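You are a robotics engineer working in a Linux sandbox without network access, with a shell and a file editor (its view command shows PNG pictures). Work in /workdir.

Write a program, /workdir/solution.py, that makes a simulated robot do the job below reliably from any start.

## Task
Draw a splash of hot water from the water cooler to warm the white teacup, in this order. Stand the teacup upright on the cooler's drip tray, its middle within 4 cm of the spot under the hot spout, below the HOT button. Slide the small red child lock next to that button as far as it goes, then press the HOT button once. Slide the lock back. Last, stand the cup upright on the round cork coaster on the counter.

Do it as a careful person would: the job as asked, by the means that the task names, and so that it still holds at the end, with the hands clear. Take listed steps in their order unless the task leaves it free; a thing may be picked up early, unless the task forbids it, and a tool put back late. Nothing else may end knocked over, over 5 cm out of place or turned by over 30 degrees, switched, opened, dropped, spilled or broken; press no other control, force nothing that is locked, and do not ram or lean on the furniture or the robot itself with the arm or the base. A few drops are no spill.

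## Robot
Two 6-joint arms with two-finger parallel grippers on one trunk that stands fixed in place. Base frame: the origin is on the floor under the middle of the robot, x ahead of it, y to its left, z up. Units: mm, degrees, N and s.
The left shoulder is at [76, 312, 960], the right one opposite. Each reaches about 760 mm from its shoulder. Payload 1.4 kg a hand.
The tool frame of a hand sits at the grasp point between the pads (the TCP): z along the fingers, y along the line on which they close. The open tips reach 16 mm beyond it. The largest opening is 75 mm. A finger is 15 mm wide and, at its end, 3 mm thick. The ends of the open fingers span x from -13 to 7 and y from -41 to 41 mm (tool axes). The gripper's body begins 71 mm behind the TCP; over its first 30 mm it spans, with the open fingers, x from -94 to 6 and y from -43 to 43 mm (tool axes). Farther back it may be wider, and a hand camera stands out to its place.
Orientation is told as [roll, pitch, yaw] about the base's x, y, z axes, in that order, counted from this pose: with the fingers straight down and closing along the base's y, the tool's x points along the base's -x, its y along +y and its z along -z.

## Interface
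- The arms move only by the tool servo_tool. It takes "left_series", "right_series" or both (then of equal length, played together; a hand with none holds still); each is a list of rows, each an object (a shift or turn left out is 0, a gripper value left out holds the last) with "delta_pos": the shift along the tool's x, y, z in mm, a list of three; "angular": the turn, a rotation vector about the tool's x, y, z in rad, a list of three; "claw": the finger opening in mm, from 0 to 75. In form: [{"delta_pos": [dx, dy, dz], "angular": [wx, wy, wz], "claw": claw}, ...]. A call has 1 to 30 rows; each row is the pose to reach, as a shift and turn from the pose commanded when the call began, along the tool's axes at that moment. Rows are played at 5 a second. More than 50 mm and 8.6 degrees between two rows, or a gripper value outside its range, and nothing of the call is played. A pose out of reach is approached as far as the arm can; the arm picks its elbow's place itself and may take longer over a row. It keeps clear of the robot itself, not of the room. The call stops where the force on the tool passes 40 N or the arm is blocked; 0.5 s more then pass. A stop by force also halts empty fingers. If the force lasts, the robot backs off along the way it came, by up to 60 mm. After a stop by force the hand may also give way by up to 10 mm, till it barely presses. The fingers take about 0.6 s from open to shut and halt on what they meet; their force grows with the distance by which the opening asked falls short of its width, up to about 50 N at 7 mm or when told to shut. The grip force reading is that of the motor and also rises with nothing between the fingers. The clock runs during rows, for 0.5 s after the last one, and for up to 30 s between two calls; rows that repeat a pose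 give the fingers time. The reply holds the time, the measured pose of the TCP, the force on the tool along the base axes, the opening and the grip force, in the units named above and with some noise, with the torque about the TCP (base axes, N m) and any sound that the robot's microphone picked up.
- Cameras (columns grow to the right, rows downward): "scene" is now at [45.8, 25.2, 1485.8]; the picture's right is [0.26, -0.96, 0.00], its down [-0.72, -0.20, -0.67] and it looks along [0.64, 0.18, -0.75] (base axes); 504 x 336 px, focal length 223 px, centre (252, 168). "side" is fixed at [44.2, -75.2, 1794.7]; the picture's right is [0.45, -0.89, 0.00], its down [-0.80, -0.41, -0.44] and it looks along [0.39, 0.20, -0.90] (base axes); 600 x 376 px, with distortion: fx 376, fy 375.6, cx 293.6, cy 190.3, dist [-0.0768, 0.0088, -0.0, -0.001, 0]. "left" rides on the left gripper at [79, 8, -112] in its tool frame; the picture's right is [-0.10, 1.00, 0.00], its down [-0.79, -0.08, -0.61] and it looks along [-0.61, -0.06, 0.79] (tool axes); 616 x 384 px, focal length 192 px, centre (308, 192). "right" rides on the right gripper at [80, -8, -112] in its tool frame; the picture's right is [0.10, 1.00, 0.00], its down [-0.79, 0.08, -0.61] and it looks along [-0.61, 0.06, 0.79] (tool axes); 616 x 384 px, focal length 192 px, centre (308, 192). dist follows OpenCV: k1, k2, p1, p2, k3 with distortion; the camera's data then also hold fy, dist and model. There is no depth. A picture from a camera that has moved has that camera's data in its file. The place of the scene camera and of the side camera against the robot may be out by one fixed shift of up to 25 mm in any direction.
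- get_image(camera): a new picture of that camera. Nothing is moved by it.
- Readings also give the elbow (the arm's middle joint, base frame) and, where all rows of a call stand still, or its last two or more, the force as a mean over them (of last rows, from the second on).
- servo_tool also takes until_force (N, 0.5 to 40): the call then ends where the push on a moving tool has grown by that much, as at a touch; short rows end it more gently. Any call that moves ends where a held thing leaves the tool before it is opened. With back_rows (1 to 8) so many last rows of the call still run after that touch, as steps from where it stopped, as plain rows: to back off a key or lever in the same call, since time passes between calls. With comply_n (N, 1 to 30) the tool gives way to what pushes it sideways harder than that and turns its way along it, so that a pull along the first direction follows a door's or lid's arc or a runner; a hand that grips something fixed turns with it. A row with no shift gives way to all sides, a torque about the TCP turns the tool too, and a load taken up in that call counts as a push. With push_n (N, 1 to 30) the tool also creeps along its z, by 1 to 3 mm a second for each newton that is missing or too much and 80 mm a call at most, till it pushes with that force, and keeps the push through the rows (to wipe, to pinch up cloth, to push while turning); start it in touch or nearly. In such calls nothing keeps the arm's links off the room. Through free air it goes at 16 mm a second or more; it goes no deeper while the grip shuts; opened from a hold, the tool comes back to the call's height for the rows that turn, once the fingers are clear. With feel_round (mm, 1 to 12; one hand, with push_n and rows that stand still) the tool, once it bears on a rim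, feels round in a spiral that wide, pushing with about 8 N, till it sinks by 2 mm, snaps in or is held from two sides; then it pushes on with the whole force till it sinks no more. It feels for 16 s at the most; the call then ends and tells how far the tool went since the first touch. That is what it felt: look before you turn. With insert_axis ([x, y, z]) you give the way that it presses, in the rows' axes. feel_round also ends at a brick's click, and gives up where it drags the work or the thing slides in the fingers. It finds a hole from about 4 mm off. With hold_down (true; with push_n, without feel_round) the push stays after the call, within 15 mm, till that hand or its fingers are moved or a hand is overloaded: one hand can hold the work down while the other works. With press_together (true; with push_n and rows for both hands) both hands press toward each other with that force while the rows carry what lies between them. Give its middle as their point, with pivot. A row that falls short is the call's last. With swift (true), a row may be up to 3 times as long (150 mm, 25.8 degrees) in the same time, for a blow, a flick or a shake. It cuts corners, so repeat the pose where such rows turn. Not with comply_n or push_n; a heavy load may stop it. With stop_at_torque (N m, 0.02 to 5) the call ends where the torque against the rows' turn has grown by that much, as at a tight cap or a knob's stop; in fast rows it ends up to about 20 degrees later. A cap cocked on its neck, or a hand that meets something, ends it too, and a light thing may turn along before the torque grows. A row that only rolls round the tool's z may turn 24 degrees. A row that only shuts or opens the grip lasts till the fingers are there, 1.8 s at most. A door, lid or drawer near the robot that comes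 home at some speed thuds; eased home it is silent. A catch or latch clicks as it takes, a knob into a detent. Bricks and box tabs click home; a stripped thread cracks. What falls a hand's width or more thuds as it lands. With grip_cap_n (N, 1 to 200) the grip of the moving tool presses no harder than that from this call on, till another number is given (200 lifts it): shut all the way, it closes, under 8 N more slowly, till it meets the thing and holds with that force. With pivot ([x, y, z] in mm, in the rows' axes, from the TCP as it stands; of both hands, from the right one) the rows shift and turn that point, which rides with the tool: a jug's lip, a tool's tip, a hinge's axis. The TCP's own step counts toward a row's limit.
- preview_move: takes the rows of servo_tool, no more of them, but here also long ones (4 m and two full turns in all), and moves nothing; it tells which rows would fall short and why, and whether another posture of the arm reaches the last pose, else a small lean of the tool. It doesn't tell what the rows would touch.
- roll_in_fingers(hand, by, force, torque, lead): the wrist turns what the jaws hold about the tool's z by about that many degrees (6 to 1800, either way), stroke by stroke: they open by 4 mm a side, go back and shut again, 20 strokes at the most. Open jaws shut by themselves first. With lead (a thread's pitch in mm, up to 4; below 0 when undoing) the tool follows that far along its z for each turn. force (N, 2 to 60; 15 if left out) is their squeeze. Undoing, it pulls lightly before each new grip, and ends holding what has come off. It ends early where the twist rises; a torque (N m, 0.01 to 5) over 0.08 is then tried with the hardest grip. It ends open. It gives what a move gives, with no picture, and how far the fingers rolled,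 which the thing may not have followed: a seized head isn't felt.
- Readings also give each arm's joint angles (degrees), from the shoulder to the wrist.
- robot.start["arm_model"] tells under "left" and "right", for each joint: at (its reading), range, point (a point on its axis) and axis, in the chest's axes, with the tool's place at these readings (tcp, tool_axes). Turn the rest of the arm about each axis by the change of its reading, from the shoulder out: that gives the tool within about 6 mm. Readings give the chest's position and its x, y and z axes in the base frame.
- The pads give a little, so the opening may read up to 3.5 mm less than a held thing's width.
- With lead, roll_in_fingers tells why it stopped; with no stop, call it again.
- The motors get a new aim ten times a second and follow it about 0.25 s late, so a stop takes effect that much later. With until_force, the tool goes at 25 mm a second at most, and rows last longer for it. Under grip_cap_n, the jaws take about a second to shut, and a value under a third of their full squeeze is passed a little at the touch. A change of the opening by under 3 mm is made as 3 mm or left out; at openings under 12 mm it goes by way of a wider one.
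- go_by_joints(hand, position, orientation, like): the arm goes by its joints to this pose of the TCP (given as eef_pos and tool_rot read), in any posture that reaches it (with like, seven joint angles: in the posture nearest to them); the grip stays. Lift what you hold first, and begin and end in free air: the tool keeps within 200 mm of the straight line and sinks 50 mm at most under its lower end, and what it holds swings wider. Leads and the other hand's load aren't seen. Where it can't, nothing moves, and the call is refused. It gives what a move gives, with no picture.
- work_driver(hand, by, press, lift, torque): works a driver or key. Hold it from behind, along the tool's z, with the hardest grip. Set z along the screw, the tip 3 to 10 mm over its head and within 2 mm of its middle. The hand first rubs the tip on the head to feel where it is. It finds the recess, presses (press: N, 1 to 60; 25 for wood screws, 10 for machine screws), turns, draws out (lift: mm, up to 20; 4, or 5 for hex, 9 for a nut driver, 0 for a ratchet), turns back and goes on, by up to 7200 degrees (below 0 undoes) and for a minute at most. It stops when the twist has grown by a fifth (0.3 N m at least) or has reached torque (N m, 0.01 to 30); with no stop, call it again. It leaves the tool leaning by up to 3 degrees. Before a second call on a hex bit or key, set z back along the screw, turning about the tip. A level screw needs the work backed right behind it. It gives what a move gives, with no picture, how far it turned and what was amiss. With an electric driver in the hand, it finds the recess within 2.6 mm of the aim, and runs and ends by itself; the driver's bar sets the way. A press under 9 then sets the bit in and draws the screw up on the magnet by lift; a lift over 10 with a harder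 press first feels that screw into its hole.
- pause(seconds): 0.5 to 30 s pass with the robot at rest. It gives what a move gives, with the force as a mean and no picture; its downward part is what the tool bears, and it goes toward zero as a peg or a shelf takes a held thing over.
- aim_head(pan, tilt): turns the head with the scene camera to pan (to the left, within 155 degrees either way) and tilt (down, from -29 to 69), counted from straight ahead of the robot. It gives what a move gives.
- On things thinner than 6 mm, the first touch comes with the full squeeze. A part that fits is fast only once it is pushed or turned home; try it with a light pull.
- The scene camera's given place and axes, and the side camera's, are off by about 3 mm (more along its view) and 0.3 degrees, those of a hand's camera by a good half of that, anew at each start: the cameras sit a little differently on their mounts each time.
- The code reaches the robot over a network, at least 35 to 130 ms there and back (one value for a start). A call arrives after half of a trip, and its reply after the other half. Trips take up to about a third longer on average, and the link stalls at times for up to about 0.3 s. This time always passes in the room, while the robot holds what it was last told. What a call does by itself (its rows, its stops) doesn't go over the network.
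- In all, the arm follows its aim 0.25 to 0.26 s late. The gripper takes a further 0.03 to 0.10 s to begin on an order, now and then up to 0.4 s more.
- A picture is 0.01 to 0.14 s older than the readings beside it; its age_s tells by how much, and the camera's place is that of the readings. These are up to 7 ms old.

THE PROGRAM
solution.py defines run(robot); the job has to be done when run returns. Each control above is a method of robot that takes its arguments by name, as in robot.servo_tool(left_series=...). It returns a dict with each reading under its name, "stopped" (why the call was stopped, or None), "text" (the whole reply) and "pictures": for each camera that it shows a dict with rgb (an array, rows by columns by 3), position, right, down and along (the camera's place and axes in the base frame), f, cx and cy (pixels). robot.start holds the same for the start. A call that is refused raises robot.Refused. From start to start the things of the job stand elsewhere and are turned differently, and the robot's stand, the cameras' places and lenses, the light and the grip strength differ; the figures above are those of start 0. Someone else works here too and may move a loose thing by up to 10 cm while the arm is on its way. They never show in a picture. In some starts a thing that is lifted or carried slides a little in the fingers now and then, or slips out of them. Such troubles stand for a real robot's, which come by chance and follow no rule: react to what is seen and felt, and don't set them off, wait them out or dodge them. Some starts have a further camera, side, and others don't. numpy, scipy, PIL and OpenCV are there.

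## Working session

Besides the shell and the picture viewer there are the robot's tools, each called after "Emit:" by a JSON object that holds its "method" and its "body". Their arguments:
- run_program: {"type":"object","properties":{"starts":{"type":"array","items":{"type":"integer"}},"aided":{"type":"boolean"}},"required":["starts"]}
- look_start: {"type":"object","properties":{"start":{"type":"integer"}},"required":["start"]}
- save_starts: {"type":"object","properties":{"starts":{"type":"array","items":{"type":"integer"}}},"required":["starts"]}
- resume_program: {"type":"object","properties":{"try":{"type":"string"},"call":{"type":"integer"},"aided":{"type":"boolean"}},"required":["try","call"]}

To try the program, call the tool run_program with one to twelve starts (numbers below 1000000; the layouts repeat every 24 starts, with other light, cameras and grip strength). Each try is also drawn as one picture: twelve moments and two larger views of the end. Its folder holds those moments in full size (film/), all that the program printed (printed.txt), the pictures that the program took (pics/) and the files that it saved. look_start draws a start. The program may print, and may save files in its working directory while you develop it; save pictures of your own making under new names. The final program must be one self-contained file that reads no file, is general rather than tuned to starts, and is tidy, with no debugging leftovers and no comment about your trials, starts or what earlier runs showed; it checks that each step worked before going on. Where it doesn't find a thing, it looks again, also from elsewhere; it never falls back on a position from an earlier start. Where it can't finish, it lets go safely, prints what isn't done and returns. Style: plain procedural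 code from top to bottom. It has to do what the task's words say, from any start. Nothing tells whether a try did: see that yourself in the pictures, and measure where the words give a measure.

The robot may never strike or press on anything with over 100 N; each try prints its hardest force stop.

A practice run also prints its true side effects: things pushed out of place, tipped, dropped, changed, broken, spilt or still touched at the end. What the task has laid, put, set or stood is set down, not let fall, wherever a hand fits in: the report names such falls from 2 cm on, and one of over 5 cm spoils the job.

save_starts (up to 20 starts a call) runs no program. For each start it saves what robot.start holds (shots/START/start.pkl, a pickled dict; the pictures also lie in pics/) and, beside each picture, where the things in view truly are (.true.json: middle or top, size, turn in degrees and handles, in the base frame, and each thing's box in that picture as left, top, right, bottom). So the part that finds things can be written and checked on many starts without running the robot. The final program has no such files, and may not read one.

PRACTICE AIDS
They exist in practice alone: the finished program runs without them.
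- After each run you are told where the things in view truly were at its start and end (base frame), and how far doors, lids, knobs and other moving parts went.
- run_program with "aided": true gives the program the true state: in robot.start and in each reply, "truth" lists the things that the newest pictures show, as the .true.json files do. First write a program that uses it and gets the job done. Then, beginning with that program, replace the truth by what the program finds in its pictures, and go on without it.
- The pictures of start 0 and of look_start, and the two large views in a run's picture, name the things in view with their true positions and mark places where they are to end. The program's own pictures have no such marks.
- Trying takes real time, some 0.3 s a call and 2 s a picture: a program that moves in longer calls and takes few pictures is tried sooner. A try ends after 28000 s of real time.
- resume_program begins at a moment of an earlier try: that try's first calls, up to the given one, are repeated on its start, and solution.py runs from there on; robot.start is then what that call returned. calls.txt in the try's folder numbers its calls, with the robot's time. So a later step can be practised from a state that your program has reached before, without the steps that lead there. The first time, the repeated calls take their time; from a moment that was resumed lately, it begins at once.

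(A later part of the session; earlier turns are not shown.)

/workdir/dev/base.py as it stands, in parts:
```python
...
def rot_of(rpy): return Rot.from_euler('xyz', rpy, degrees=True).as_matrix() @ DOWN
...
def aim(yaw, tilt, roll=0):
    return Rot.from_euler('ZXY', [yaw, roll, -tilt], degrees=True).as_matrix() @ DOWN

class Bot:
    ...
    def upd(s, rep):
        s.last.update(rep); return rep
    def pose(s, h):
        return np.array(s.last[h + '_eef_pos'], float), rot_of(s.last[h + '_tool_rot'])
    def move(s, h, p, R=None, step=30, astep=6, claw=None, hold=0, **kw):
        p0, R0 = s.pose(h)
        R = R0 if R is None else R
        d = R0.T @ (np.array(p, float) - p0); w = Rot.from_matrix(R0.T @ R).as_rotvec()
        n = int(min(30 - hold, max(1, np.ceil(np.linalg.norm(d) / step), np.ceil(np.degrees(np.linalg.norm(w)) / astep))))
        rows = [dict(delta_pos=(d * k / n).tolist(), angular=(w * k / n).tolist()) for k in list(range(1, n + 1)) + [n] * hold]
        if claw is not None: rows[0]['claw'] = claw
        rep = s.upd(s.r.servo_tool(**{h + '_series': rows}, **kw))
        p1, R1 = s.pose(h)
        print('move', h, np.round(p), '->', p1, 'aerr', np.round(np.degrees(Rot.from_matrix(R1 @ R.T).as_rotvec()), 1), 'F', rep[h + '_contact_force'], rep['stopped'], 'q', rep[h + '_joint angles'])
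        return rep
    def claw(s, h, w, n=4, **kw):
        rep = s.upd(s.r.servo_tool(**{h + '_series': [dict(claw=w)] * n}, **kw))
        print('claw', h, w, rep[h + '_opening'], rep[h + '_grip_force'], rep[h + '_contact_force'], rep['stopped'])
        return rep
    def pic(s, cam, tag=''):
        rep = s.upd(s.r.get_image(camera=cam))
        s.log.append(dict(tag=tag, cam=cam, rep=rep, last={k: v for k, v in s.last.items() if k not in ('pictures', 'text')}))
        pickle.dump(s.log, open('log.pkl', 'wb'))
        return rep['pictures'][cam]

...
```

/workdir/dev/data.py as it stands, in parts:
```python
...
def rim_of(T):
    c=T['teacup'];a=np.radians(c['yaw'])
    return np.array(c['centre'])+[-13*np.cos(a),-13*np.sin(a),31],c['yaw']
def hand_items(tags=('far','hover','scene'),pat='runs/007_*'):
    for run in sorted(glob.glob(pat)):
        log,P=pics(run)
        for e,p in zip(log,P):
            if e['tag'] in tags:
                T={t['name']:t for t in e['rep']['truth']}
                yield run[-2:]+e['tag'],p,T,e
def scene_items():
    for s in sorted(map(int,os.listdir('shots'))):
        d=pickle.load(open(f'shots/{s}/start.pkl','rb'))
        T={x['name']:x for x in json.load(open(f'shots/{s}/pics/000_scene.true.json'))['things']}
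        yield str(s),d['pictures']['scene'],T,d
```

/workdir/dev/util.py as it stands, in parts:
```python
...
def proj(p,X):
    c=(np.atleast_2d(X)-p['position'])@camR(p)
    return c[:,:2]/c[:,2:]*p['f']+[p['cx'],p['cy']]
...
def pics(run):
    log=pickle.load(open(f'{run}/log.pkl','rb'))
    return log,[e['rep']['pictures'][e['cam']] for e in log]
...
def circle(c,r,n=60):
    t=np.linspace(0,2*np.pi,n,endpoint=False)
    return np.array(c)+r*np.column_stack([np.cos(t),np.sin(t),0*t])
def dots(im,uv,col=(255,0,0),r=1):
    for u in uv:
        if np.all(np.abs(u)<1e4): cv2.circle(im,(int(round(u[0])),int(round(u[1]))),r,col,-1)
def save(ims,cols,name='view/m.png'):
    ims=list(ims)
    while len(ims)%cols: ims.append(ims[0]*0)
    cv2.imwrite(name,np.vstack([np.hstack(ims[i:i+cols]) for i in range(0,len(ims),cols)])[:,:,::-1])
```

```bash
cd /workdir; cat > dev/cupfit.py <<'E'
import sys; sys.path.insert(0,'dev')
import numpy as np, cv2
from scipy.ndimage import map_coordinates
from scipy.optimize import least_squares
from scipy.spatial.transform import Rotation
UP=np.array([0,0,1.])
CUP_R, CUP_H = 43.0, 62.0
CUP_PROFILE = [(0, 42.5), (1, 43), (6, 42.6), (12, 42), (19, 41), (26, 39.7), (32, 38), (37, 36.2), (42, 33.6), (47, 30.2), (52, 25.8), (62, 20)]
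HANDLE = [(44, 11), (50, 8), (57, 8), (63, 13), (66, 21), (64, 30), (58, 38), (50, 44), (42, 47)]

def unit(v):
    return v / np.linalg.norm(v, axis=-1, keepdims=True)
def heading(degrees):
    a = np.radians(degrees)
    return np.stack([np.cos(a), np.sin(a), 0 * a], -1)
def view_axes(pic):
    return np.column_stack([pic['right'], pic['down'], pic['along']])
def project(pic, points):
    c = (points - pic['position']) @ view_axes(pic)
    return c[..., :2] / np.maximum(c[..., 2:], 1.0) * pic['f'] + [pic['cx'], pic['cy']]
def sample(image, uv):
    rows, cols = uv[..., 1], uv[..., 0]
    return np.stack([map_coordinates(image[..., k], [rows, cols], order=1, cval=np.nan) for k in range(image.shape[2])], -1)
def colour_cues(pic):
    r, g, b = cv2.split(cv2.GaussianBlur(pic['rgb'].astype(np.float32), (0, 0), 0.7))
    total = r + g + b + 30
    return np.dstack([np.log(total) / 0.35, (r + g - 2 * b) / total / 0.05, (r - g) / total / 0.04])

def cup_candidates(pic, cues, places, count=4):
    """places: rim centres"""
    middle = places - 22 * UP
    sight = unit(middle - pic['position'])
    across = unit(np.cross(sight, UP))
    spokes = heading(np.arange(0, 360, 22.5)) @ np.stack([across, np.cross(sight, across), sight], 1)
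    def ring(radius):
        return sample(cues, project(pic, middle[:, None] + radius * spokes))
    inner = np.concatenate([ring(15)[:, ::2], ring(33)], 1)
    own = np.median(inner, axis=1, keepdims=True)
    unlike = lambda v, blind: np.nan_to_num(np.minimum(np.linalg.norm(v - own, axis=2), 2.0), nan=blind).mean(1)
    outer = ring(54)
    score = unlike(outer, 1.0) - unlike(inner, 2.0)
    typical = np.nanmedian(outer.reshape(-1, 3), axis=0)
    white = (own[:, 0, 0] > typical[0] - 1.2) & (own[:, 0, 1] < typical[1] + 0.5)
    score[~white] = 0
    found = []
    for _ in range(count):
        k = np.argmax(score)
        if score[k] < 0.3: break
        found.append((places[k], score[k]))
        score[sight @ sight[k] > np.cos(40 / np.linalg.norm(middle[k] - pic['position']))] = 0
    return found

def cup_points():
    spokes = heading(np.arange(0, 360, 3.0))
    return np.vstack([r * spokes - d * UP for d, r in CUP_PROFILE])

def fit_cup(pic, cues, rim, lean=np.zeros(2), lean_sd=4.0, dbg=None):
    body = cup_points()
    normals = heading(np.arange(0, 360, 5.0))[:, :2]
    def placed(x, points):
        return project(pic, Rotation.from_rotvec([x[3], x[4], 0], degrees=True).apply(points) + x[:3])
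    x = np.r_[rim, lean]
    px = pic['f'] / np.linalg.norm(rim - pic['position'])
    for reach in (12, 8, 5, 3, 3):
        reach = max(reach * px, 2.5)
        uv = placed(x, body)
        hull = cv2.convexHull(uv.astype(np.float32), returnPoints=False)[:, 0]
        # spread points evenly along the outline
        a, b = hull, np.roll(hull, -1)
        length = np.linalg.norm(uv[b] - uv[a], axis=1)
        at = np.interp(np.linspace(0, length.sum(), 90, endpoint=False), np.r_[0, np.cumsum(length)], np.arange(len(a) + 1))
        k, t = at.astype(int), (at % 1)[:, None]
        points = body[a[k]] * (1 - t) + body[b[k]] * t
        edge = placed(x, points)
        along = unit(np.roll(edge, -1, 0) - np.roll(edge, 1, 0))
        normal = np.column_stack([along[:, 1], -along[:, 0]])
        normal *= np.sign(np.sum(normal * (edge - edge.mean(0))))
        steps = np.linspace(-2 * reach, 2 * reach, 49)
        strip = sample(cues, edge[:, None] + steps[:, None] * normal[:, None])
        own = strip[:, 2:12].mean(1, keepdims=True)
        unlike = np.linalg.norm(strip - own, axis=2)
        level = np.clip(np.median(unlike[:, 34:], axis=1, keepdims=True), 0.8, 6)
        total = np.cumsum(np.minimum(unlike / level, 1), axis=1)
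        step = total[:, 16:] - 2 * total[:, 8:-8] + total[:, :-16]
        step = np.nan_to_num(step) / 8
        best = step.argmax(1)
        weight = np.clip(step.max(1) - 0.25, 0, 0.4) / 0.4 * np.where(points[:, 2] < -45, 0.5, 1)
        seen = edge + normal * (steps[8:-8][best] + (steps[1] - steps[0]) / 2)[:, None]
        # near rim
        toward = np.degrees(np.arctan2(*(pic['position'] - x[:3])[1::-1]))
        lip = 41.5 * heading(toward + np.linspace(-50, 50, 25))
        l0 = placed(x, lip); ln = unit(placed(x, lip - 2 * UP) - l0)
        tl = unit(np.gradient(l0, axis=0)); ln = np.column_stack([tl[:, 1], -tl[:, 0]])
        w = max(2.5 * px, 1.5)
        st = np.linspace(-reach, reach, 25)
        bright = lambda o: sample(cues[..., :1], l0[:, None] + (st + o)[:, None] * ln[:, None])[..., 0]
        ridge = np.nan_to_num(bright(0) - np.maximum(bright(-w), bright(w)))
        lseen = l0 + ln * st[ridge.argmax(1)][:, None]
        lw = np.clip(ridge.max(1) / 0.15, 0, 1)
        P = np.vstack([points, lip]); S = np.vstack([seen, lseen]); N = np.vstack([normal, ln]); W = np.r_[weight, lw]
        def misses(x):
            return np.sum((placed(x, P) - S) * N, axis=1)
        scale = max(reach / 5, 0.6)
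        x = least_squares(lambda x: np.r_[W * misses(x) / scale, (x[3:] - lean) / lean_sd * 2, (x[2] - rim[2]) / 30], x, loss='cauchy').x
    good = np.mean(((np.abs(misses(x)) < max(1.5 * px, 1.0)) & (W > 0.3))[:90])
    if dbg is not None: dbg.update(seen=S[W > 0.3], edge=placed(x, P), pts=P, miss=misses(x) / px, W=W)
    return x, good

if __name__ == '__main__':
    from data import *
    import time
    np.set_printoptions(precision=1,suppress=True,linewidth=150)
    ims=[];M=[]
    its=list(hand_items())+list(scene_items())
    for n,p,T,e in its:
        t0=time.time()
        rim,yaw=rim_of(T)
        cues=colour_cues(p)
        g=np.arange(-150,151,7.)
        places=np.stack(np.meshgrid(g+np.random.randn()*20,g+np.random.randn()*20,[-15,0,15] if p['f']==192.5 and p['cx']==308 else [0]),-1).reshape(-1,3)+rim
        res=[]
        for c,sc in cup_candidates(p,cues,places):
            dbg={};x,good=fit_cup(p,cues,c,dbg=dbg,lean_sd=4 if p['cx']==308 else 0.1);res.append((good,sc,x,dbg))
        if not res: print(n,'NONE');continue
        good,sc,x,dbg=max(res,key=lambda r:r[0])
        print(n,x[:3]-rim,x[3:],[(round(float(r[0]),2),round(float(r[1]),2)) for r in res],round(time.time()-t0,1))
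        if p['cx']==308:
            M.append(dbg)
            c=dbg['edge'].mean(0);s=300/np.ptp(dbg['edge'][:,0])*0.8
            A=np.array([[-s,0,190+s*c[0]],[0,-s,160+s*c[1]]]);im=cv2.warpAffine(p['rgb'],A,(380,320),flags=cv2.INTER_CUBIC)
            dots(im,dbg['seen']@A[:,:2].T+A[:,2],(255,0,0),1);dots(im,dbg['edge']@A[:,:2].T+A[:,2],(0,160,0),1);ims.append(im)
    save(ims,4)
    P=np.vstack([m['pts'][:90] for m in M]);ms=np.concatenate([m['miss'][:90] for m in M]);W=np.concatenate([m['W'][:90] for m in M])
    for lo,hi in((-1,2),(2,10),(10,20),(20,30),(30,40),(40,50),(50,58),(58,63)):
        k=(-P[:,2]>=lo)&(-P[:,2]<hi)&(W>0.3);print(lo,hi,k.sum(),np.median(ms[k]).round(2),np.median(np.abs(ms[k])).round(2))
E
python3 dev/cupfit.py
```

```text
24scene [-7.3  9.  10.3] [-0.  0.] [(0.76, 1.25), (0.43, 0.92), (0.46, 0.87), (0.31, 0.75)] 0.1
24far [-5.3 -0.7 -0.6] [0.3 1.1] [(0.8, 1.33), (0.38, 1.03), (0.37, 0.75), (0.17, 0.68)] 0.2
24hover [-2.7  0.6 -1.8] [-1.   0.6] [(0.72, 1.34), (0.27, 0.67), (0.39, 0.55), (0.31, 0.51)] 0.2
26scene [-13.7   6.4  13. ] [-0. -0.] [(0.74, 1.44), (0.4, 0.83), (0.58, 0.79), (0.49, 0.78)] 0.1
26far [-4.4 -0.9 11.3] [-2.  -3.4] [(0.72, 1.24), (0.22, 0.96), (0.32, 0.95), (0.33, 0.84)] 0.2
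26hover [-7.5 -4.   7.4] [-2.8 -3.9] [(0.69, 1.4), (0.36, 0.77), (0.31, 0.75), (0.21, 0.69)] 0.2
27scene [-11.8   4.7  26.5] [-0. -0.] [(0.63, 1.36), (0.29, 0.98), (0.3, 0.78), (0.31, 0.68)] 0.2
27far [-2.3 -2.2  0.7] [-1.1 -0.6] [(0.83, 1.38), (0.24, 1.03), (0.33, 0.74), (0.3, 0.64)] 0.2
27hover [-5.8 -3.2 -2.4] [-2.3 -1.1] [(0.8, 1.21), (0.27, 0.98), (0.2, 0.9), (0.23, 0.76)] 0.2
28scene [-12.4  17.    6.8] [-0.  0.] [(0.77, 1.51), (0.32, 0.87), (0.3, 0.81), (0.46, 0.81)] 0.1
28far [-5.6  9.   0.6] [3.6 1. ] [(0.83, 1.18), (0.46, 0.95), (0.19, 0.86), (0.29, 0.75)] 0.2
28hover [-1.4  7.4  2.1] [2.8 1.4] [(0.63, 1.21), (0.24, 0.72), (0.36, 0.62), (0.18, 0.59)] 0.2
30scene [ 0.7 -9.1 24.4] [-0. -0.] [(0.69, 1.25), (0.41, 1.1), (0.31, 0.91), (0.48, 0.84)] 0.1
30far [-19.2  10.6   8.7] [2.2 1.6] [(0.42, 1.32), (0.3, 0.85), (0.12, 0.72), (0.27, 0.7)] 0.2
30hover [ -1.4   2.7 -13.8] [-0.1  5.1] [(0.24, 1.17), (0.77, 1.14), (0.18, 1.07), (0.12, 0.69)] 0.2
35scene [-30.  -25.6  19.6] [-0. -0.] [(0.54, 1.52), (0.4, 1.0), (0.26, 0.72), (0.42, 0.71)] 0.1
35far [-3.8 -0.9  3.8] [-0.7 -0.6] [(0.81, 1.45), (0.31, 0.91), (0.31, 0.91), (0.38, 0.88)] 0.2
35hover [-3.1  1.9  2.3] [-0.3 -0.8] [(0.71, 1.36), (0.43, 0.91), (0.3, 0.75), (0.23, 0.55)] 0.2
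40scene [-20.7 -30.5  28.9] [-0.  0.] [(0.72, 1.45), (0.4, 0.96), (0.33, 0.85), (0.4, 0.81)] 0.1
40far [-5.4  0.7 -1.7] [-0.5  1.5] [(0.89, 1.44), (0.29, 0.93), (0.41, 0.91), (0.3, 0.88)] 0.2
40hover [-2.8  0.8 -3.1] [-0.7  1.1] [(0.8, 1.25), (0.27, 0.73), (0.26, 0.72), (0.24, 0.72)] 0.2
44scene [-19.8  26.6  19.7] [-0. -0.] [(0.73, 1.53), (0.56, 0.87), (0.31, 0.83), (0.43, 0.82)] 0.1
44far [-4.1  1.7  7.3] [ 0.  -1.1] [(0.78, 1.25), (0.36, 0.86), (0.29, 0.79), (0.38, 0.71)] 0.2
44hover [-3.7 -1.7  7.3] [ 1.3 -1.8] [(0.64, 1.16), (0.36, 0.98), (0.23, 0.8), (0.32, 0.61)] 0.2
0 [-8.4 10.9  8.6] [-0.  0.] [(0.71, 1.32), (0.29, 0.85), (0.41, 0.8), (0.43, 0.79)] 0.1
1 [ 0.8  3.5 22.7] [-0.  0.] [(0.73, 1.55), (0.3, 1.05), (0.28, 0.93), (0.43, 0.87)] 0.2
2 [-5.8  9.6  9.9] [-0.  0.] [(0.64, 1.16), (0.39, 0.79), (0.37, 0.79), (0.39, 0.74)] 0.1
3 [-33.7 -18.9  26.5] [-0. -0.] [(0.64, 1.46), (0.32, 0.85), (0.32, 0.84), (0.4, 0.71)] 0.1
4 [-2.9 13.  22.6] [-0.  0.] [(0.76, 1.53), (0.28, 0.89), (0.54, 0.73), (0.38, 0.72)] 0.1
5 [-36.  -23.7  36.1] [-0. -0.] [(0.58, 1.36), (0.38, 0.83), (0.37, 0.82), (0.36, 0.78)] 0.1
6 [ 2.7  2.2 22.1] [-0. -0.] [(0.66, 1.45), (0.53, 1.0), (0.3, 0.79), (0.4, 0.74)] 0.1
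7 [  3.2 -14.1  23.8] [-0.  0.] [(0.73, 1.48), (0.57, 0.95), (0.29, 0.88), (0.5, 0.87)] 0.1
8 [  1.1 -11.7  23.8] [-0. -0.] [(0.79, 1.43), (0.23, 1.18), (0.41, 0.93), (0.28, 0.9)] 0.2
9 [  0.8 -15.7  31.2] [-0. -0.] [(0.7, 1.3), (0.44, 0.84), (0.41, 0.73), (0.26, 0.72)] 0.2
10 [ 4.6 -1.5 13.9] [-0.  0.] [(0.77, 1.55), (0.32, 0.9), (0.29, 0.88), (0.38, 0.84)] 0.1
11 [-2.  1. 12.] [ 0. -0.] [(0.66, 1.36), (0.32, 0.85), (0.3, 0.81), (0.4, 0.73)] 0.1
12 [-29.9  -0.3  28.2] [-0.  0.] [(0.82, 1.42), (0.41, 0.93), (0.46, 0.88), (0.49, 0.85)] 0.1
13 [-13.9   2.7  31. ] [-0. -0.] [(0.76, 1.41), (0.38, 0.97), (0.41, 0.79), (0.3, 0.65)] 0.1
14 [-16.1   1.9  27.9] [-0. -0.] [(0.64, 1.36), (0.36, 0.92), (0.33, 0.9), (0.43, 0.85)] 0.1
15 [-15.8 -18.9  12.2] [-0.  0.] [(0.67, 1.63), (0.58, 0.86), (0.48, 0.85), (0.46, 0.77)] 0.1
16 [-25.1  -3.4  25.6] [-0.  0.] [(0.82, 1.42), (0.4, 0.87), (0.38, 0.82), (0.28, 0.8)] 0.1
17 [-15.3  14.4  23.8] [-0. -0.] [(0.8, 1.46), (0.37, 0.82), (0.54, 0.8), (0.41, 0.79)] 0.1
18 [-2.8 -0.5 19.8] [-0. -0.] [(0.74, 1.62), (0.24, 0.98), (0.37, 0.8), (0.36, 0.75)] 0.1
19 [-28.2  -8.5  17.2] [-0.  0.] [(0.68, 1.48), (0.43, 0.85), (0.39, 0.69), (0.23, 0.68)] 0.1
20 [-10.   23.7  17.9] [-0.  0.] [(0.74, 1.37), (0.23, 0.89), (0.22, 0.83), (0.2, 0.77)] 0.1
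21 [-35.7  -4.5  24.3] [-0.  0.] [(0.72, 1.35), (0.33, 0.82), (0.33, 0.81), (0.31, 0.76)] 0.1
22 [-22.  -27.2  30.6] [ 0. -0.] [(0.64, 1.35), (0.46, 0.8), (0.51, 0.77), (0.42, 0.76)] 0.1
23 [2.8 0.6 9.6] [-0.  0.] [(0.63, 1.59), (0.42, 0.85), (0.31, 0.83), (0.41, 0.77)] 0.1
-1 2 566 -0.11 0.4
2 10 62 0.38 0.43
10 20 102 0.44 0.61
20 30 110 -0.16 0.42
30 40 167 -0.64 0.64
40 50 155 0.33 0.38
50 58 27 0.47 0.71
58 63 64 0.41 0.64
```

View /workdir/view/m.png

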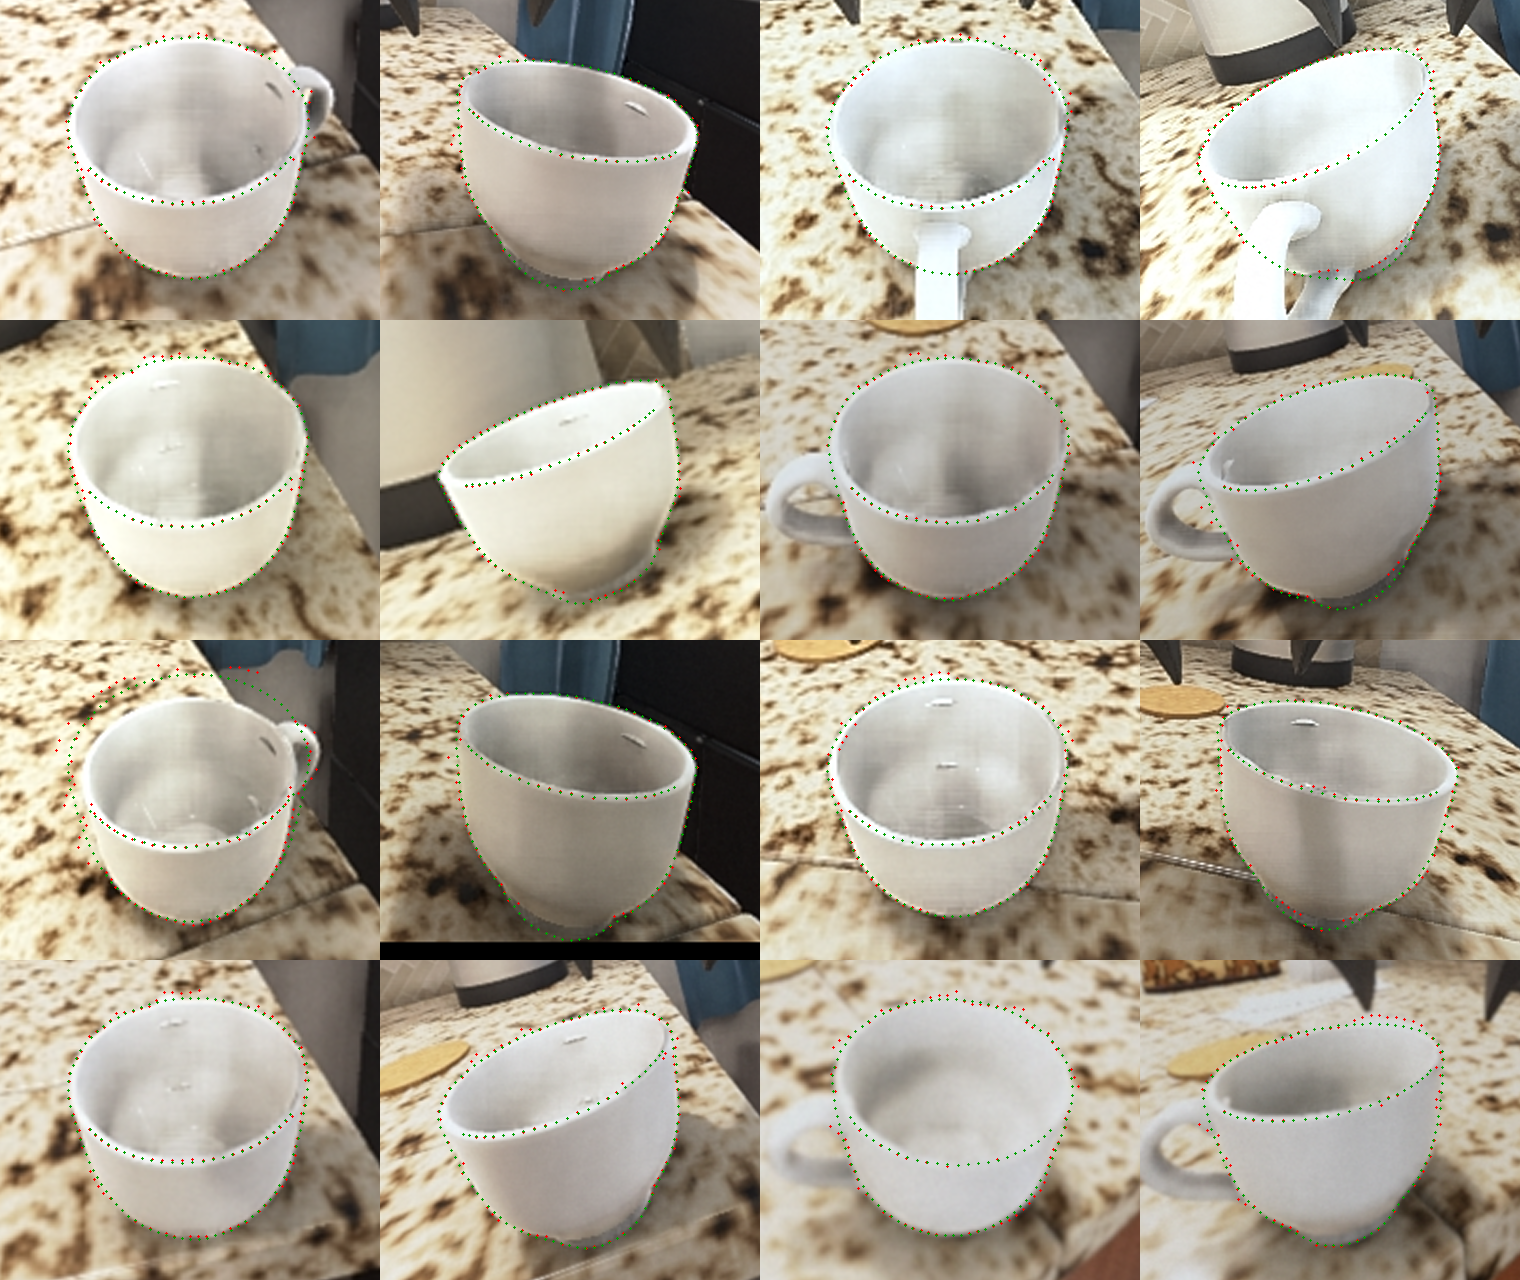

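```bash
cd /workdir; cat > dev/e4.py <<'E'
def run(robot):
    b = Bot(robot)
    def go(h, p, R, tag=None, cam=None):
        b.move(h, p, R); b.move(h, p, R)
        if tag is not None: b.pic(cam or h, tag)
    go('right', [380, -200, 850], aim(10, 40))
    go('right', [470, -200, 900], aim(14, 62))
    go('left', [270, 350, 1060], aim(0, 30))
    go('left', [290, 130, 1060], aim(-60, 30))
    b.claw('left', 0)
    go('left', [320, 50, 1030], aim(-72, 35), 'grip')
    go('right', [430, -221, 700], aim(8, 62))
    go('right', [540, -221, 672], aim(8, 62))
    go('left', [330, 50, 850], aim(-55, 35), 'grip')
    b.pic('scene'); b.pic('side')
E
cat dev/base.py dev/e4.py > solution.py
```

```text
(no output)
```

Emit:
{"method": "run_program", "body": {"starts": [1]}}

```text
start 1: the program ran to its end; ended at 23 s after 21 calls; force stops 0; side effects: none; picture: runs/008_start1/film.png
truly, at the start (base frame, mm): teacup middle [379.0, 300.0, 941.0], turned 178.0 degrees; tray under the hot spout top [585.0, -180.0, 600.0], turned -90.0 degrees; water cooler child lock middle [512.0, -115.0, 900.0], slid to -0.0 (shut 0.0, open 22.0); water cooler hot button middle [516.0, -180.0, 900.0], slid to -0.0 (shut 0.0, open 3.0); cork coaster middle [469.0, 456.0, 913.0], turned 37.0 degrees; water cooler cold button middle [516.0, -300.0, 900.0], slid to -0.0 (shut 0.0, open 3.0); dishwasher start button middle [316.0, 731.0, 815.0], slid to -0.0 (shut 0.0, open 3.0); water bill envelope middle [510.0, 666.0, 911.0], turned 20.0 degrees; end cabinet drawer middle [518.0, 429.0, 776.0], slid to 0.0 (shut 0.0, open 420.0); power bill envelope middle [540.0, 686.0, 914.0], turned -10.0 degrees; dishwasher cancel button middle [316.0, 801.0, 815.0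], slid to -0.0 (shut 0.0, open 3.0); empty five-gallon jug middle [690.0, -250.0, 1242.0], turned 0.0 degrees
truly, at the end (base frame, mm): teacup middle [379.0, 300.0, 941.0], turned 178.0 degrees; tray under the hot spout top [585.0, -180.0, 600.0], turned -90.0 degrees; water cooler child lock middle [512.0, -115.0, 900.0], slid to -0.0 (shut 0.0, open 22.0); water cooler hot button middle [516.0, -180.0, 900.0], slid to -0.0 (shut 0.0, open 3.0); cork coaster middle [469.0, 456.0, 913.0], turned 37.0 degrees; water cooler cold button middle [516.0, -300.0, 900.0], slid to -0.0 (shut 0.0, open 3.0); water cooler door middle [530.0, -241.0, 289.0], turned to 0.0 degrees (shut 0.0, open 100.0); end cabinet drawer middle [518.0, 429.0, 776.0], slid to 0.0 (shut 0.0, open 420.0)
truly, parts that move: water cooler child lock slides from 0 (shut) to 22 (open) mm: -0 at the start, -0 to -0 on the way, -0 at the end; water cooler hot button slides from 0 (shut) to 3 (open) mm: -0 at the start, -0 to -0 on the way, -0 at the end; water cooler cold button slides from 0 (shut) to 3 (open) mm: -0 at the start, -0 to -0 on the way, -0 at the end; dishwasher start button slides from 0 (shut) to 3 (open) mm: -0 at the start, -0 to -0 on the way, -0 at the end; end cabinet drawer slides from 0 (shut) to 420 (open) mm: 0 at the start, 0 to 0 on the way, 0 at the end; dishwasher cancel button slides from 0 (shut) to 3 (open) mm: -0 at the start, -0 to -0 on the way, -0 at the end; water cooler door turns from 0 (shut) to 100 (open) degrees: 0 at the start, 0 to 0 on the way, 0 at the end
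move right [ 380 -200  850] -> [ 380.5 -200.6  848.1] aerr [-0.1  0.6 -0.1] F [4.5, 0.5, -1.4] None q [19.2, 1.0, 0.0, 142.7, -2.7, 95.8, 7.2]
move right [ 380 -200  850] -> [ 380.3 -200.7  849.9] aerr [0.1 0.1 0. ] F [3.5, -0.5, -0.6] None q [19.2, 0.4, 0.0, 143.0, -3.0, 95.8, 7.2]
move right [ 470 -200  900] -> [ 464.7 -200.4  899.1] aerr [ 0.  -0.2  0.1] F [-6.7, -0.5, 1.4] None q [13.7, 4.5, 0.0, 142.5, -29.2, 89.7, -0.2]
move right [ 470 -200  900] -> [ 472.1 -199.4  903.4] aerr [ 0.2 -0.9  0.1] F [-4.4, -0.8, 1.1] None q [13.6, 5.4, 0.0, 141.0, -29.2, 89.6, -0.2]
move left [ 270  350 1060] -> [ 270.7  350.6 1060.8] aerr [-0.3  0.2 -0.2] F [1.3, 1.6, 3.1] None q [-17.2, -25.9, 0.0, 107.6, 69.6, 81.3, -15.1]
move left [ 270  350 1060] -> [ 269.2  349.7 1059.9] aerr [ 0.2  0.2 -0. ] F [0.7, 1.7, 2.3] None q [-16.6, -26.4, 0.0, 108.2, 69.5, 82.0, -14.6]
move left [ 290  130 1060] -> [ 287.9  133.8 1057.4] aerr [0.3 0.  1.1] F [0.1, 0.6, -1.0] None q [32.2, -11.8, 0.0, 99.2, 65.5, 77.3, -23.7]
move left [ 290  130 1060] -> [ 292.1  127.6 1060.8] aerr [-0.2 -0.3 -0.4] F [-2.7, 1.0, -2.2] None q [32.4, -10.5, 0.0, 97.6, 65.6, 76.5, -24.7]
claw left 0 0.0 40.0 [-2.1, 2.8, -2.6] None
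move left [ 320   50 1030] -> [ 317.9   51.9 1033.5] aerr [0.  0.3 0.2] F [-4.5, 4.4, -3.0] None q [38.6, 0.1, 0.0, 95.6, 54.1, 71.6, -28.1]
move left [ 320   50 1030] -> [ 321.8   48.7 1033. ] aerr [-0.3 -0.6 -0.2] F [1.0, 1.2, 2.4] None q [38.7, 0.4, 0.0, 95.7, 52.9, 71.7, -28.5]
move right [ 430 -221  700] -> [ 432.9 -218.3  703.5] aerr [-0.4 -0.1  0.2] F [0.1, -0.7, 4.9] None q [14.6, 57.4, 0.0, 148.2, -87.4, 95.9, 2.6]
move right [ 430 -221  700] -> [ 431.5 -220.2  701.2] aerr [-0.2  0.3 -0.2] F [0.3, 0.7, 2.6] None q [14.3, 57.9, 0.0, 148.2, -87.7, 95.8, 2.9]
move right [ 540 -221  672] -> [ 540.7 -219.8  674.4] aerr [ 0.5 -0.6 -0.1] F [-3.1, 0.4, 3.7] None q [9.9, 64.6, 0.0, 121.0, -68.3, 91.6, 1.3]
move right [ 540 -221  672] -> [ 540.9 -222.1  673.1] aerr [ 0.4 -0.5 -0.3] F [-0.8, 1.0, 2.3] None q [9.6, 64.7, 0.0, 121.0, -68.3, 91.5, 1.2]
move left [330  50 850] -> [332.   46.4 849.3] aerr [-0.4 -0.3 -0.9] F [1.2, 0.4, 3.5] None q [40.5, 10.3, 0.0, 129.5, 5.7, 81.1, -12.6]
move left [330  50 850] -> [330.4  49.2 847.6] aerr [ 0.   0.1 -0.2] F [1.4, -0.2, 0.7] None q [40.5, 10.2, 0.0, 129.8, 6.0, 81.5, -12.1]
```

```bash
cd /workdir; python3 - <<'E'
import sys,glob; sys.path.insert(0,'dev')
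from util import *
from base import rot_of
log,P=pics(sorted(glob.glob('runs/*_start1'))[-1])
ims=[]
for i,ax in ((0,0),(1,0)):
    p=np.array(log[i]['last']['right_eef_pos']);R=rot_of(log[i]['last']['right_tool_rot'])
    s=2
    zz,xx=np.meshgrid(np.arange(60,-340,-1/s),np.arange(-200,140,1/s))
    L=np.zeros(zz.shape+(3,));L[...,2]=zz;L[...,ax]=xx
    uv=proj(P[i],p+L.reshape(-1,3)@R.T).reshape(zz.shape+(2,)).astype(np.float32)
    im=cv2.remap(P[i]['rgb'],uv[...,0],uv[...,1],cv2.INTER_CUBIC)
    im=(255*(im/255.)**0.6).astype(np.uint8)
    for z in range(60,-340,-20):
        for x in range(-200,140,20):
            cv2.circle(im,((60-z)*s,(x+200)*s),4 if (x%100==0 and z%100==0) else 1,(255,0,0),-1)
    ims.append(im)
save(ims,2)
E
```

```text
(no output)
```

View /workdir/view/m.png

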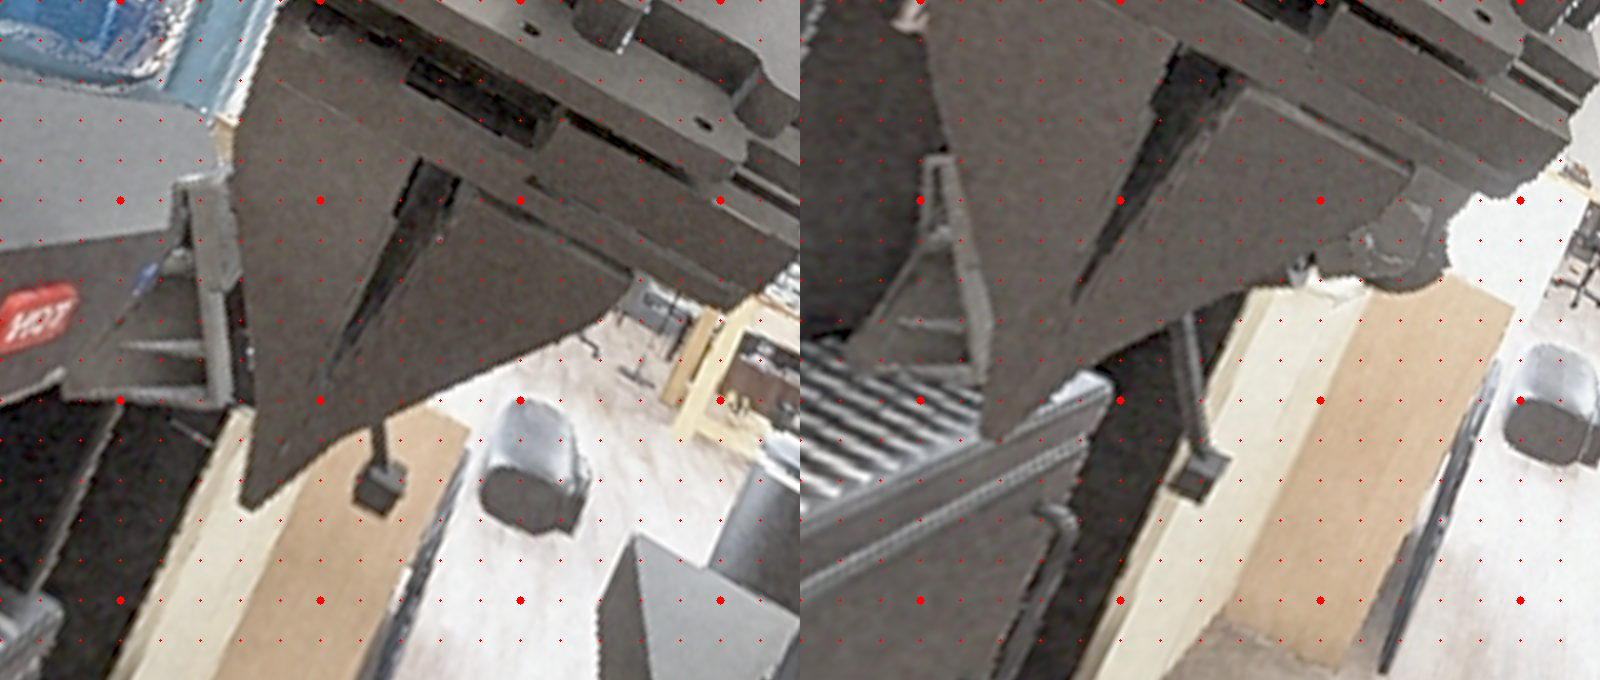

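```bash
cd /workdir; sed -i "s/^        print('move'/        if rep['stopped'] or np.linalg.norm(p1-p)>12: print('move'/" dev/base.py; cat > dev/e4.py <<'E'
def run(robot):
    b = Bot(robot)
    def go(h, p, R, tag=None, cam=None):
        b.move(h, p, R); b.move(h, p, R)
        if tag is not None: b.pic(cam or h, tag)
    go('right', [380, -200, 850], aim(10, 40))
    go('right', [470, -200, 800], aim(14, 62))
    go('left', [270, 350, 1060], aim(0, 30))
    go('left', [290, 130, 1060], aim(-60, 50))
    go('left', [300, 0, 1010], aim(-72, 60), 'grip')
    go('right', [480, -221, 690], aim(8, 62))
    go('right', [550, -221, 672], aim(8, 62))
    go('left', [340, -20, 880], aim(-60, 60), 'grip')
E
cat dev/base.py dev/e4.py > solution.py; cat > dev/side.py <<'E'
import sys,glob; sys.path.insert(0,'dev')
from util import *
from base import rot_of
log,P=pics(sorted(glob.glob('runs/*_start1'))[-1])
ims=[]
for i,ax in ((0,0),(1,0)):
    p=np.array(log[i]['last']['right_eef_pos']);R=rot_of(log[i]['last']['right_tool_rot'])
    s=2
    zz,xx=np.meshgrid(np.arange(60,-340,-1/s),np.arange(-200,140,1/s))
    L=np.zeros(zz.shape+(3,));L[...,2]=zz;L[...,ax]=xx
    uv=proj(P[i],p+L.reshape(-1,3)@R.T).reshape(zz.shape+(2,)).astype(np.float32)
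    im=cv2.remap(P[i]['rgb'],uv[...,0],uv[...,1],cv2.INTER_CUBIC)
    im=(255*(im/255.)**0.6).astype(np.uint8)
    for z in range(60,-340,-20):
        for x in range(-200,140,20):
            cv2.circle(im,((60-z)*s,(x+200)*s),4 if (x%100==0 and z%100==0) else 1,(255,0,0),-1)
    ims.append(im)
save(ims,2)
E
```

```text
(no output)
```

Emit:
{"method": "run_program", "body": {"starts": [1], "aided": true}}

```text
start 1: the program ran to its end; ended at 20 s after 18 calls; force stops 0; side effects: none; picture: runs/009_start1/film.png
truly, at the start (base frame, mm): teacup middle [379.0, 300.0, 941.0], turned 178.0 degrees; tray under the hot spout top [585.0, -180.0, 600.0], turned -90.0 degrees; water cooler child lock middle [512.0, -115.0, 900.0], slid to -0.0 (shut 0.0, open 22.0); water cooler hot button middle [516.0, -180.0, 900.0], slid to -0.0 (shut 0.0, open 3.0); cork coaster middle [469.0, 456.0, 913.0], turned 37.0 degrees; water cooler cold button middle [516.0, -300.0, 900.0], slid to -0.0 (shut 0.0, open 3.0); dishwasher start button middle [316.0, 731.0, 815.0], slid to -0.0 (shut 0.0, open 3.0); water bill envelope middle [510.0, 666.0, 911.0], turned 20.0 degrees; end cabinet drawer middle [518.0, 429.0, 776.0], slid to 0.0 (shut 0.0, open 420.0); power bill envelope middle [540.0, 686.0, 914.0], turned -10.0 degrees; dishwasher cancel button middle [316.0, 801.0, 815.0], slid to -0.0 (shut 0.0, open 3.0); empty five-gallon jug middle [690.0, -250.0, 1242.0], turned 0.0 degrees
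truly, at the end (base frame, mm): teacup middle [379.0, 300.0, 941.0], turned 178.0 degrees; tray under the hot spout top [585.0, -180.0, 600.0], turned -90.0 degrees; water cooler child lock middle [512.0, -115.0, 900.0], slid to -0.0 (shut 0.0, open 22.0); water cooler hot button middle [516.0, -180.0, 900.0], slid to -0.0 (shut 0.0, open 3.0); cork coaster middle [469.0, 456.0, 913.0], turned 37.0 degrees; water cooler cold button middle [516.0, -300.0, 900.0], slid to -0.0 (shut 0.0, open 3.0); water cooler door middle [530.0, -241.0, 289.0], turned to 0.0 degrees (shut 0.0, open 100.0)
truly, parts that move: water cooler child lock slides from 0 (shut) to 22 (open) mm: -0 at the start, -0 to -0 on the way, -0 at the end; water cooler hot button slides from 0 (shut) to 3 (open) mm: -0 at the start, -0 to -0 on the way, -0 at the end; water cooler cold button slides from 0 (shut) to 3 (open) mm: -0 at the start, -0 to -0 on the way, -0 at the end; dishwasher start button slides from 0 (shut) to 3 (open) mm: -0 at the start, -0 to -0 on the way, -0 at the end; end cabinet drawer slides from 0 (shut) to 420 (open) mm: 0 at the start, 0 to 0 on the way, 0 at the end; dishwasher cancel button slides from 0 (shut) to 3 (open) mm: -0 at the start, -0 to -0 on the way, -0 at the end; water cooler door turns from 0 (shut) to 100 (open) degrees: 0 at the start, 0 to 0 on the way, 0 at the end
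```

```bash
cd /workdir; python3 dev/side.py
```

```text
(no output)
```

View /workdir/view/m.png

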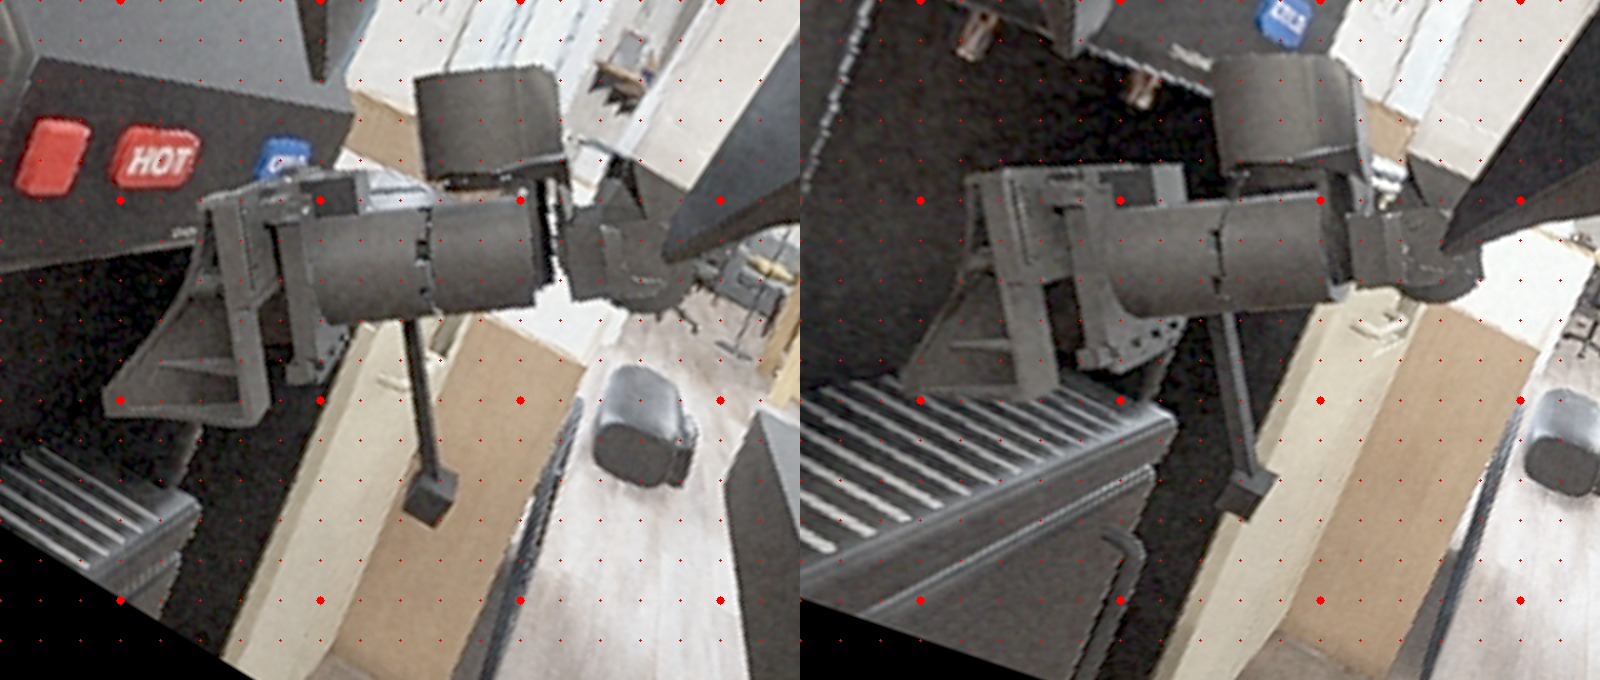

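```bash
cd /workdir; cat > dev/e5.py <<'E'
def run(robot):
    b = Bot(robot)
    np.set_printoptions(precision=1, suppress=True)
    def truth():
        c = [t for t in b.last['truth'] if t['name'] == 'teacup'][0]; a = np.radians(c['yaw'])
        return np.array(c['centre']) + [-13 * np.cos(a), -13 * np.sin(a), 31], c['yaw'], c['tilt']
    def go(h, p, R=None, tag=None, cam=None, **kw):
        b.move(h, p, R, **kw); b.move(h, p, R)
        if tag is not None: return b.pic(cam or h, tag)
    def show(h, what):
        print(what, b.last[h + '_eef_pos'], 'F', b.last[h + '_contact_force'], 'M', b.last[h + '_moment'], b.last[h + '_opening'], b.last[h + '_grip_force'], b.last['stopped'])
    def see(h, guess, tag):
        p = b.pic(h, tag); cues = colour_cues(p)
        x, good = max((fit_cup(p, cues, guess + d) for d in ([0, 0, 0], [0, 0, 8], [0, 0, -8])), key=lambda r: r[1])
        print(tag, x, round(good, 2), 'truth', truth()); return x[:3]
    rim, yaw, _ = truth()
    # rim pinch with the left hand
    psi = -30; H = Rot.from_euler('z', psi, degrees=True).as_matrix(); s = 1
    R = aim(psi, 28, -7 * s)
    go('left', rim + H @ [0, 40 * s, 45], R, claw=40); rim = see('left', rim, 'hover')
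    go('left', rim + H @ [2, 40 * s, -8], R, step=12); show('left', 'down')
    b.claw('left', 0); see('left', rim, 'shut')
    p0 = b.pose('left')[0]
    go('left', p0 + [0, 0, 25], R, step=8); show('left', 'lifted'); see('left', rim + [0, 0, 25], 'lifted')
    psi = 10; H = Rot.from_euler('z', psi, degrees=True).as_matrix(); R = aim(psi, 28, -7 * s)
    rim = np.array([380, 280, rim[2]]); q = rim + H @ [2, 40 * s, -8]
    go('left', q + [0, 0, 20], R); show('left', 'over')
    for k in range(8):
        b.upd(robot.servo_tool(left_series=[dict(delta_pos=(b.pose('left')[1].T @ [0, 0, -4.]).tolist())] * 3)); show('left', 'lower')
    see('left', rim, 'set')
    b.claw('left', 40); go('left', q + [0, 0, 50], R, step=12); see('left', rim, 'released')
    go('left', [260, 440, 1050], aim(30, 25))
    # handle grasp with the right hand
    rim, yaw, _ = truth(); psi = yaw + 180; H = Rot.from_euler('z', psi, degrees=True).as_matrix(); R = aim(psi, 52)
    go('right', [350, -200, 1030], aim(15, 45), claw=45)
    go('right', rim + H @ [-85, 0, 45], R); rim = see('right', rim, 'hover')
    go('right', rim + H @ [-75, 0, -12], R, step=12); rim = see('right', rim, 'near')
    go('right', rim + H @ [-62, 0, -24], R, step=12); show('right', 'down')
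    b.claw('right', 0); see('right', rim, 'shut')
    p0 = b.pose('right')[0]
    go('right', p0 + [0, 0, 25], R, step=8); show('right', 'lifted'); see('right', rim + [0, 0, 25], 'lifted')
    go('right', [330, 40, 975], aim(35, 52)); go('right', [420, -180, 850], aim(8, 52)); go('right', [440, -180, 690], aim(5, 52), 'front'); print(truth())
    H = Rot.from_euler('z', 5, degrees=True).as_matrix(); R = aim(5, 52)
    rim = np.array([580, -180, 662.]); q = rim + H @ [-62, 0, -24]
    go('right', q + [0, 0, 20], R); show('right', 'over'); see('right', rim + [0, 0, 20], 'over')
    for k in range(8):
        b.upd(robot.servo_tool(right_series=[dict(delta_pos=(b.pose('right')[1].T @ [0, 0, -4.]).tolist())] * 3)); show('right', 'lower')
    b.claw('right', 45); go('right', q + [-50, 0, 45], R, step=12); see('right', rim, 'released')
    go('right', [430, -180, 800], aim(5, 55))
    lock = np.array([508, -115 + 2, 900.]); R = aim(0, 72)
    go('right', lock + [-45, 0, 25], R, 'lock', claw=36)
    go('right', lock + [-30, 0, 0], R, 'lock2')
    for k in range(9):
        b.upd(robot.servo_tool(right_series=[dict(delta_pos=(R.T @ [4., 0, 0]).tolist())] * 3)); show('right', 'in')
    b.pic('right', 'at lock')
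E
(cat dev/base.py; sed '/^if __name__/,$d' dev/cupfit.py; cat dev/e5.py) > solution.py
```

```text
(no output)
```

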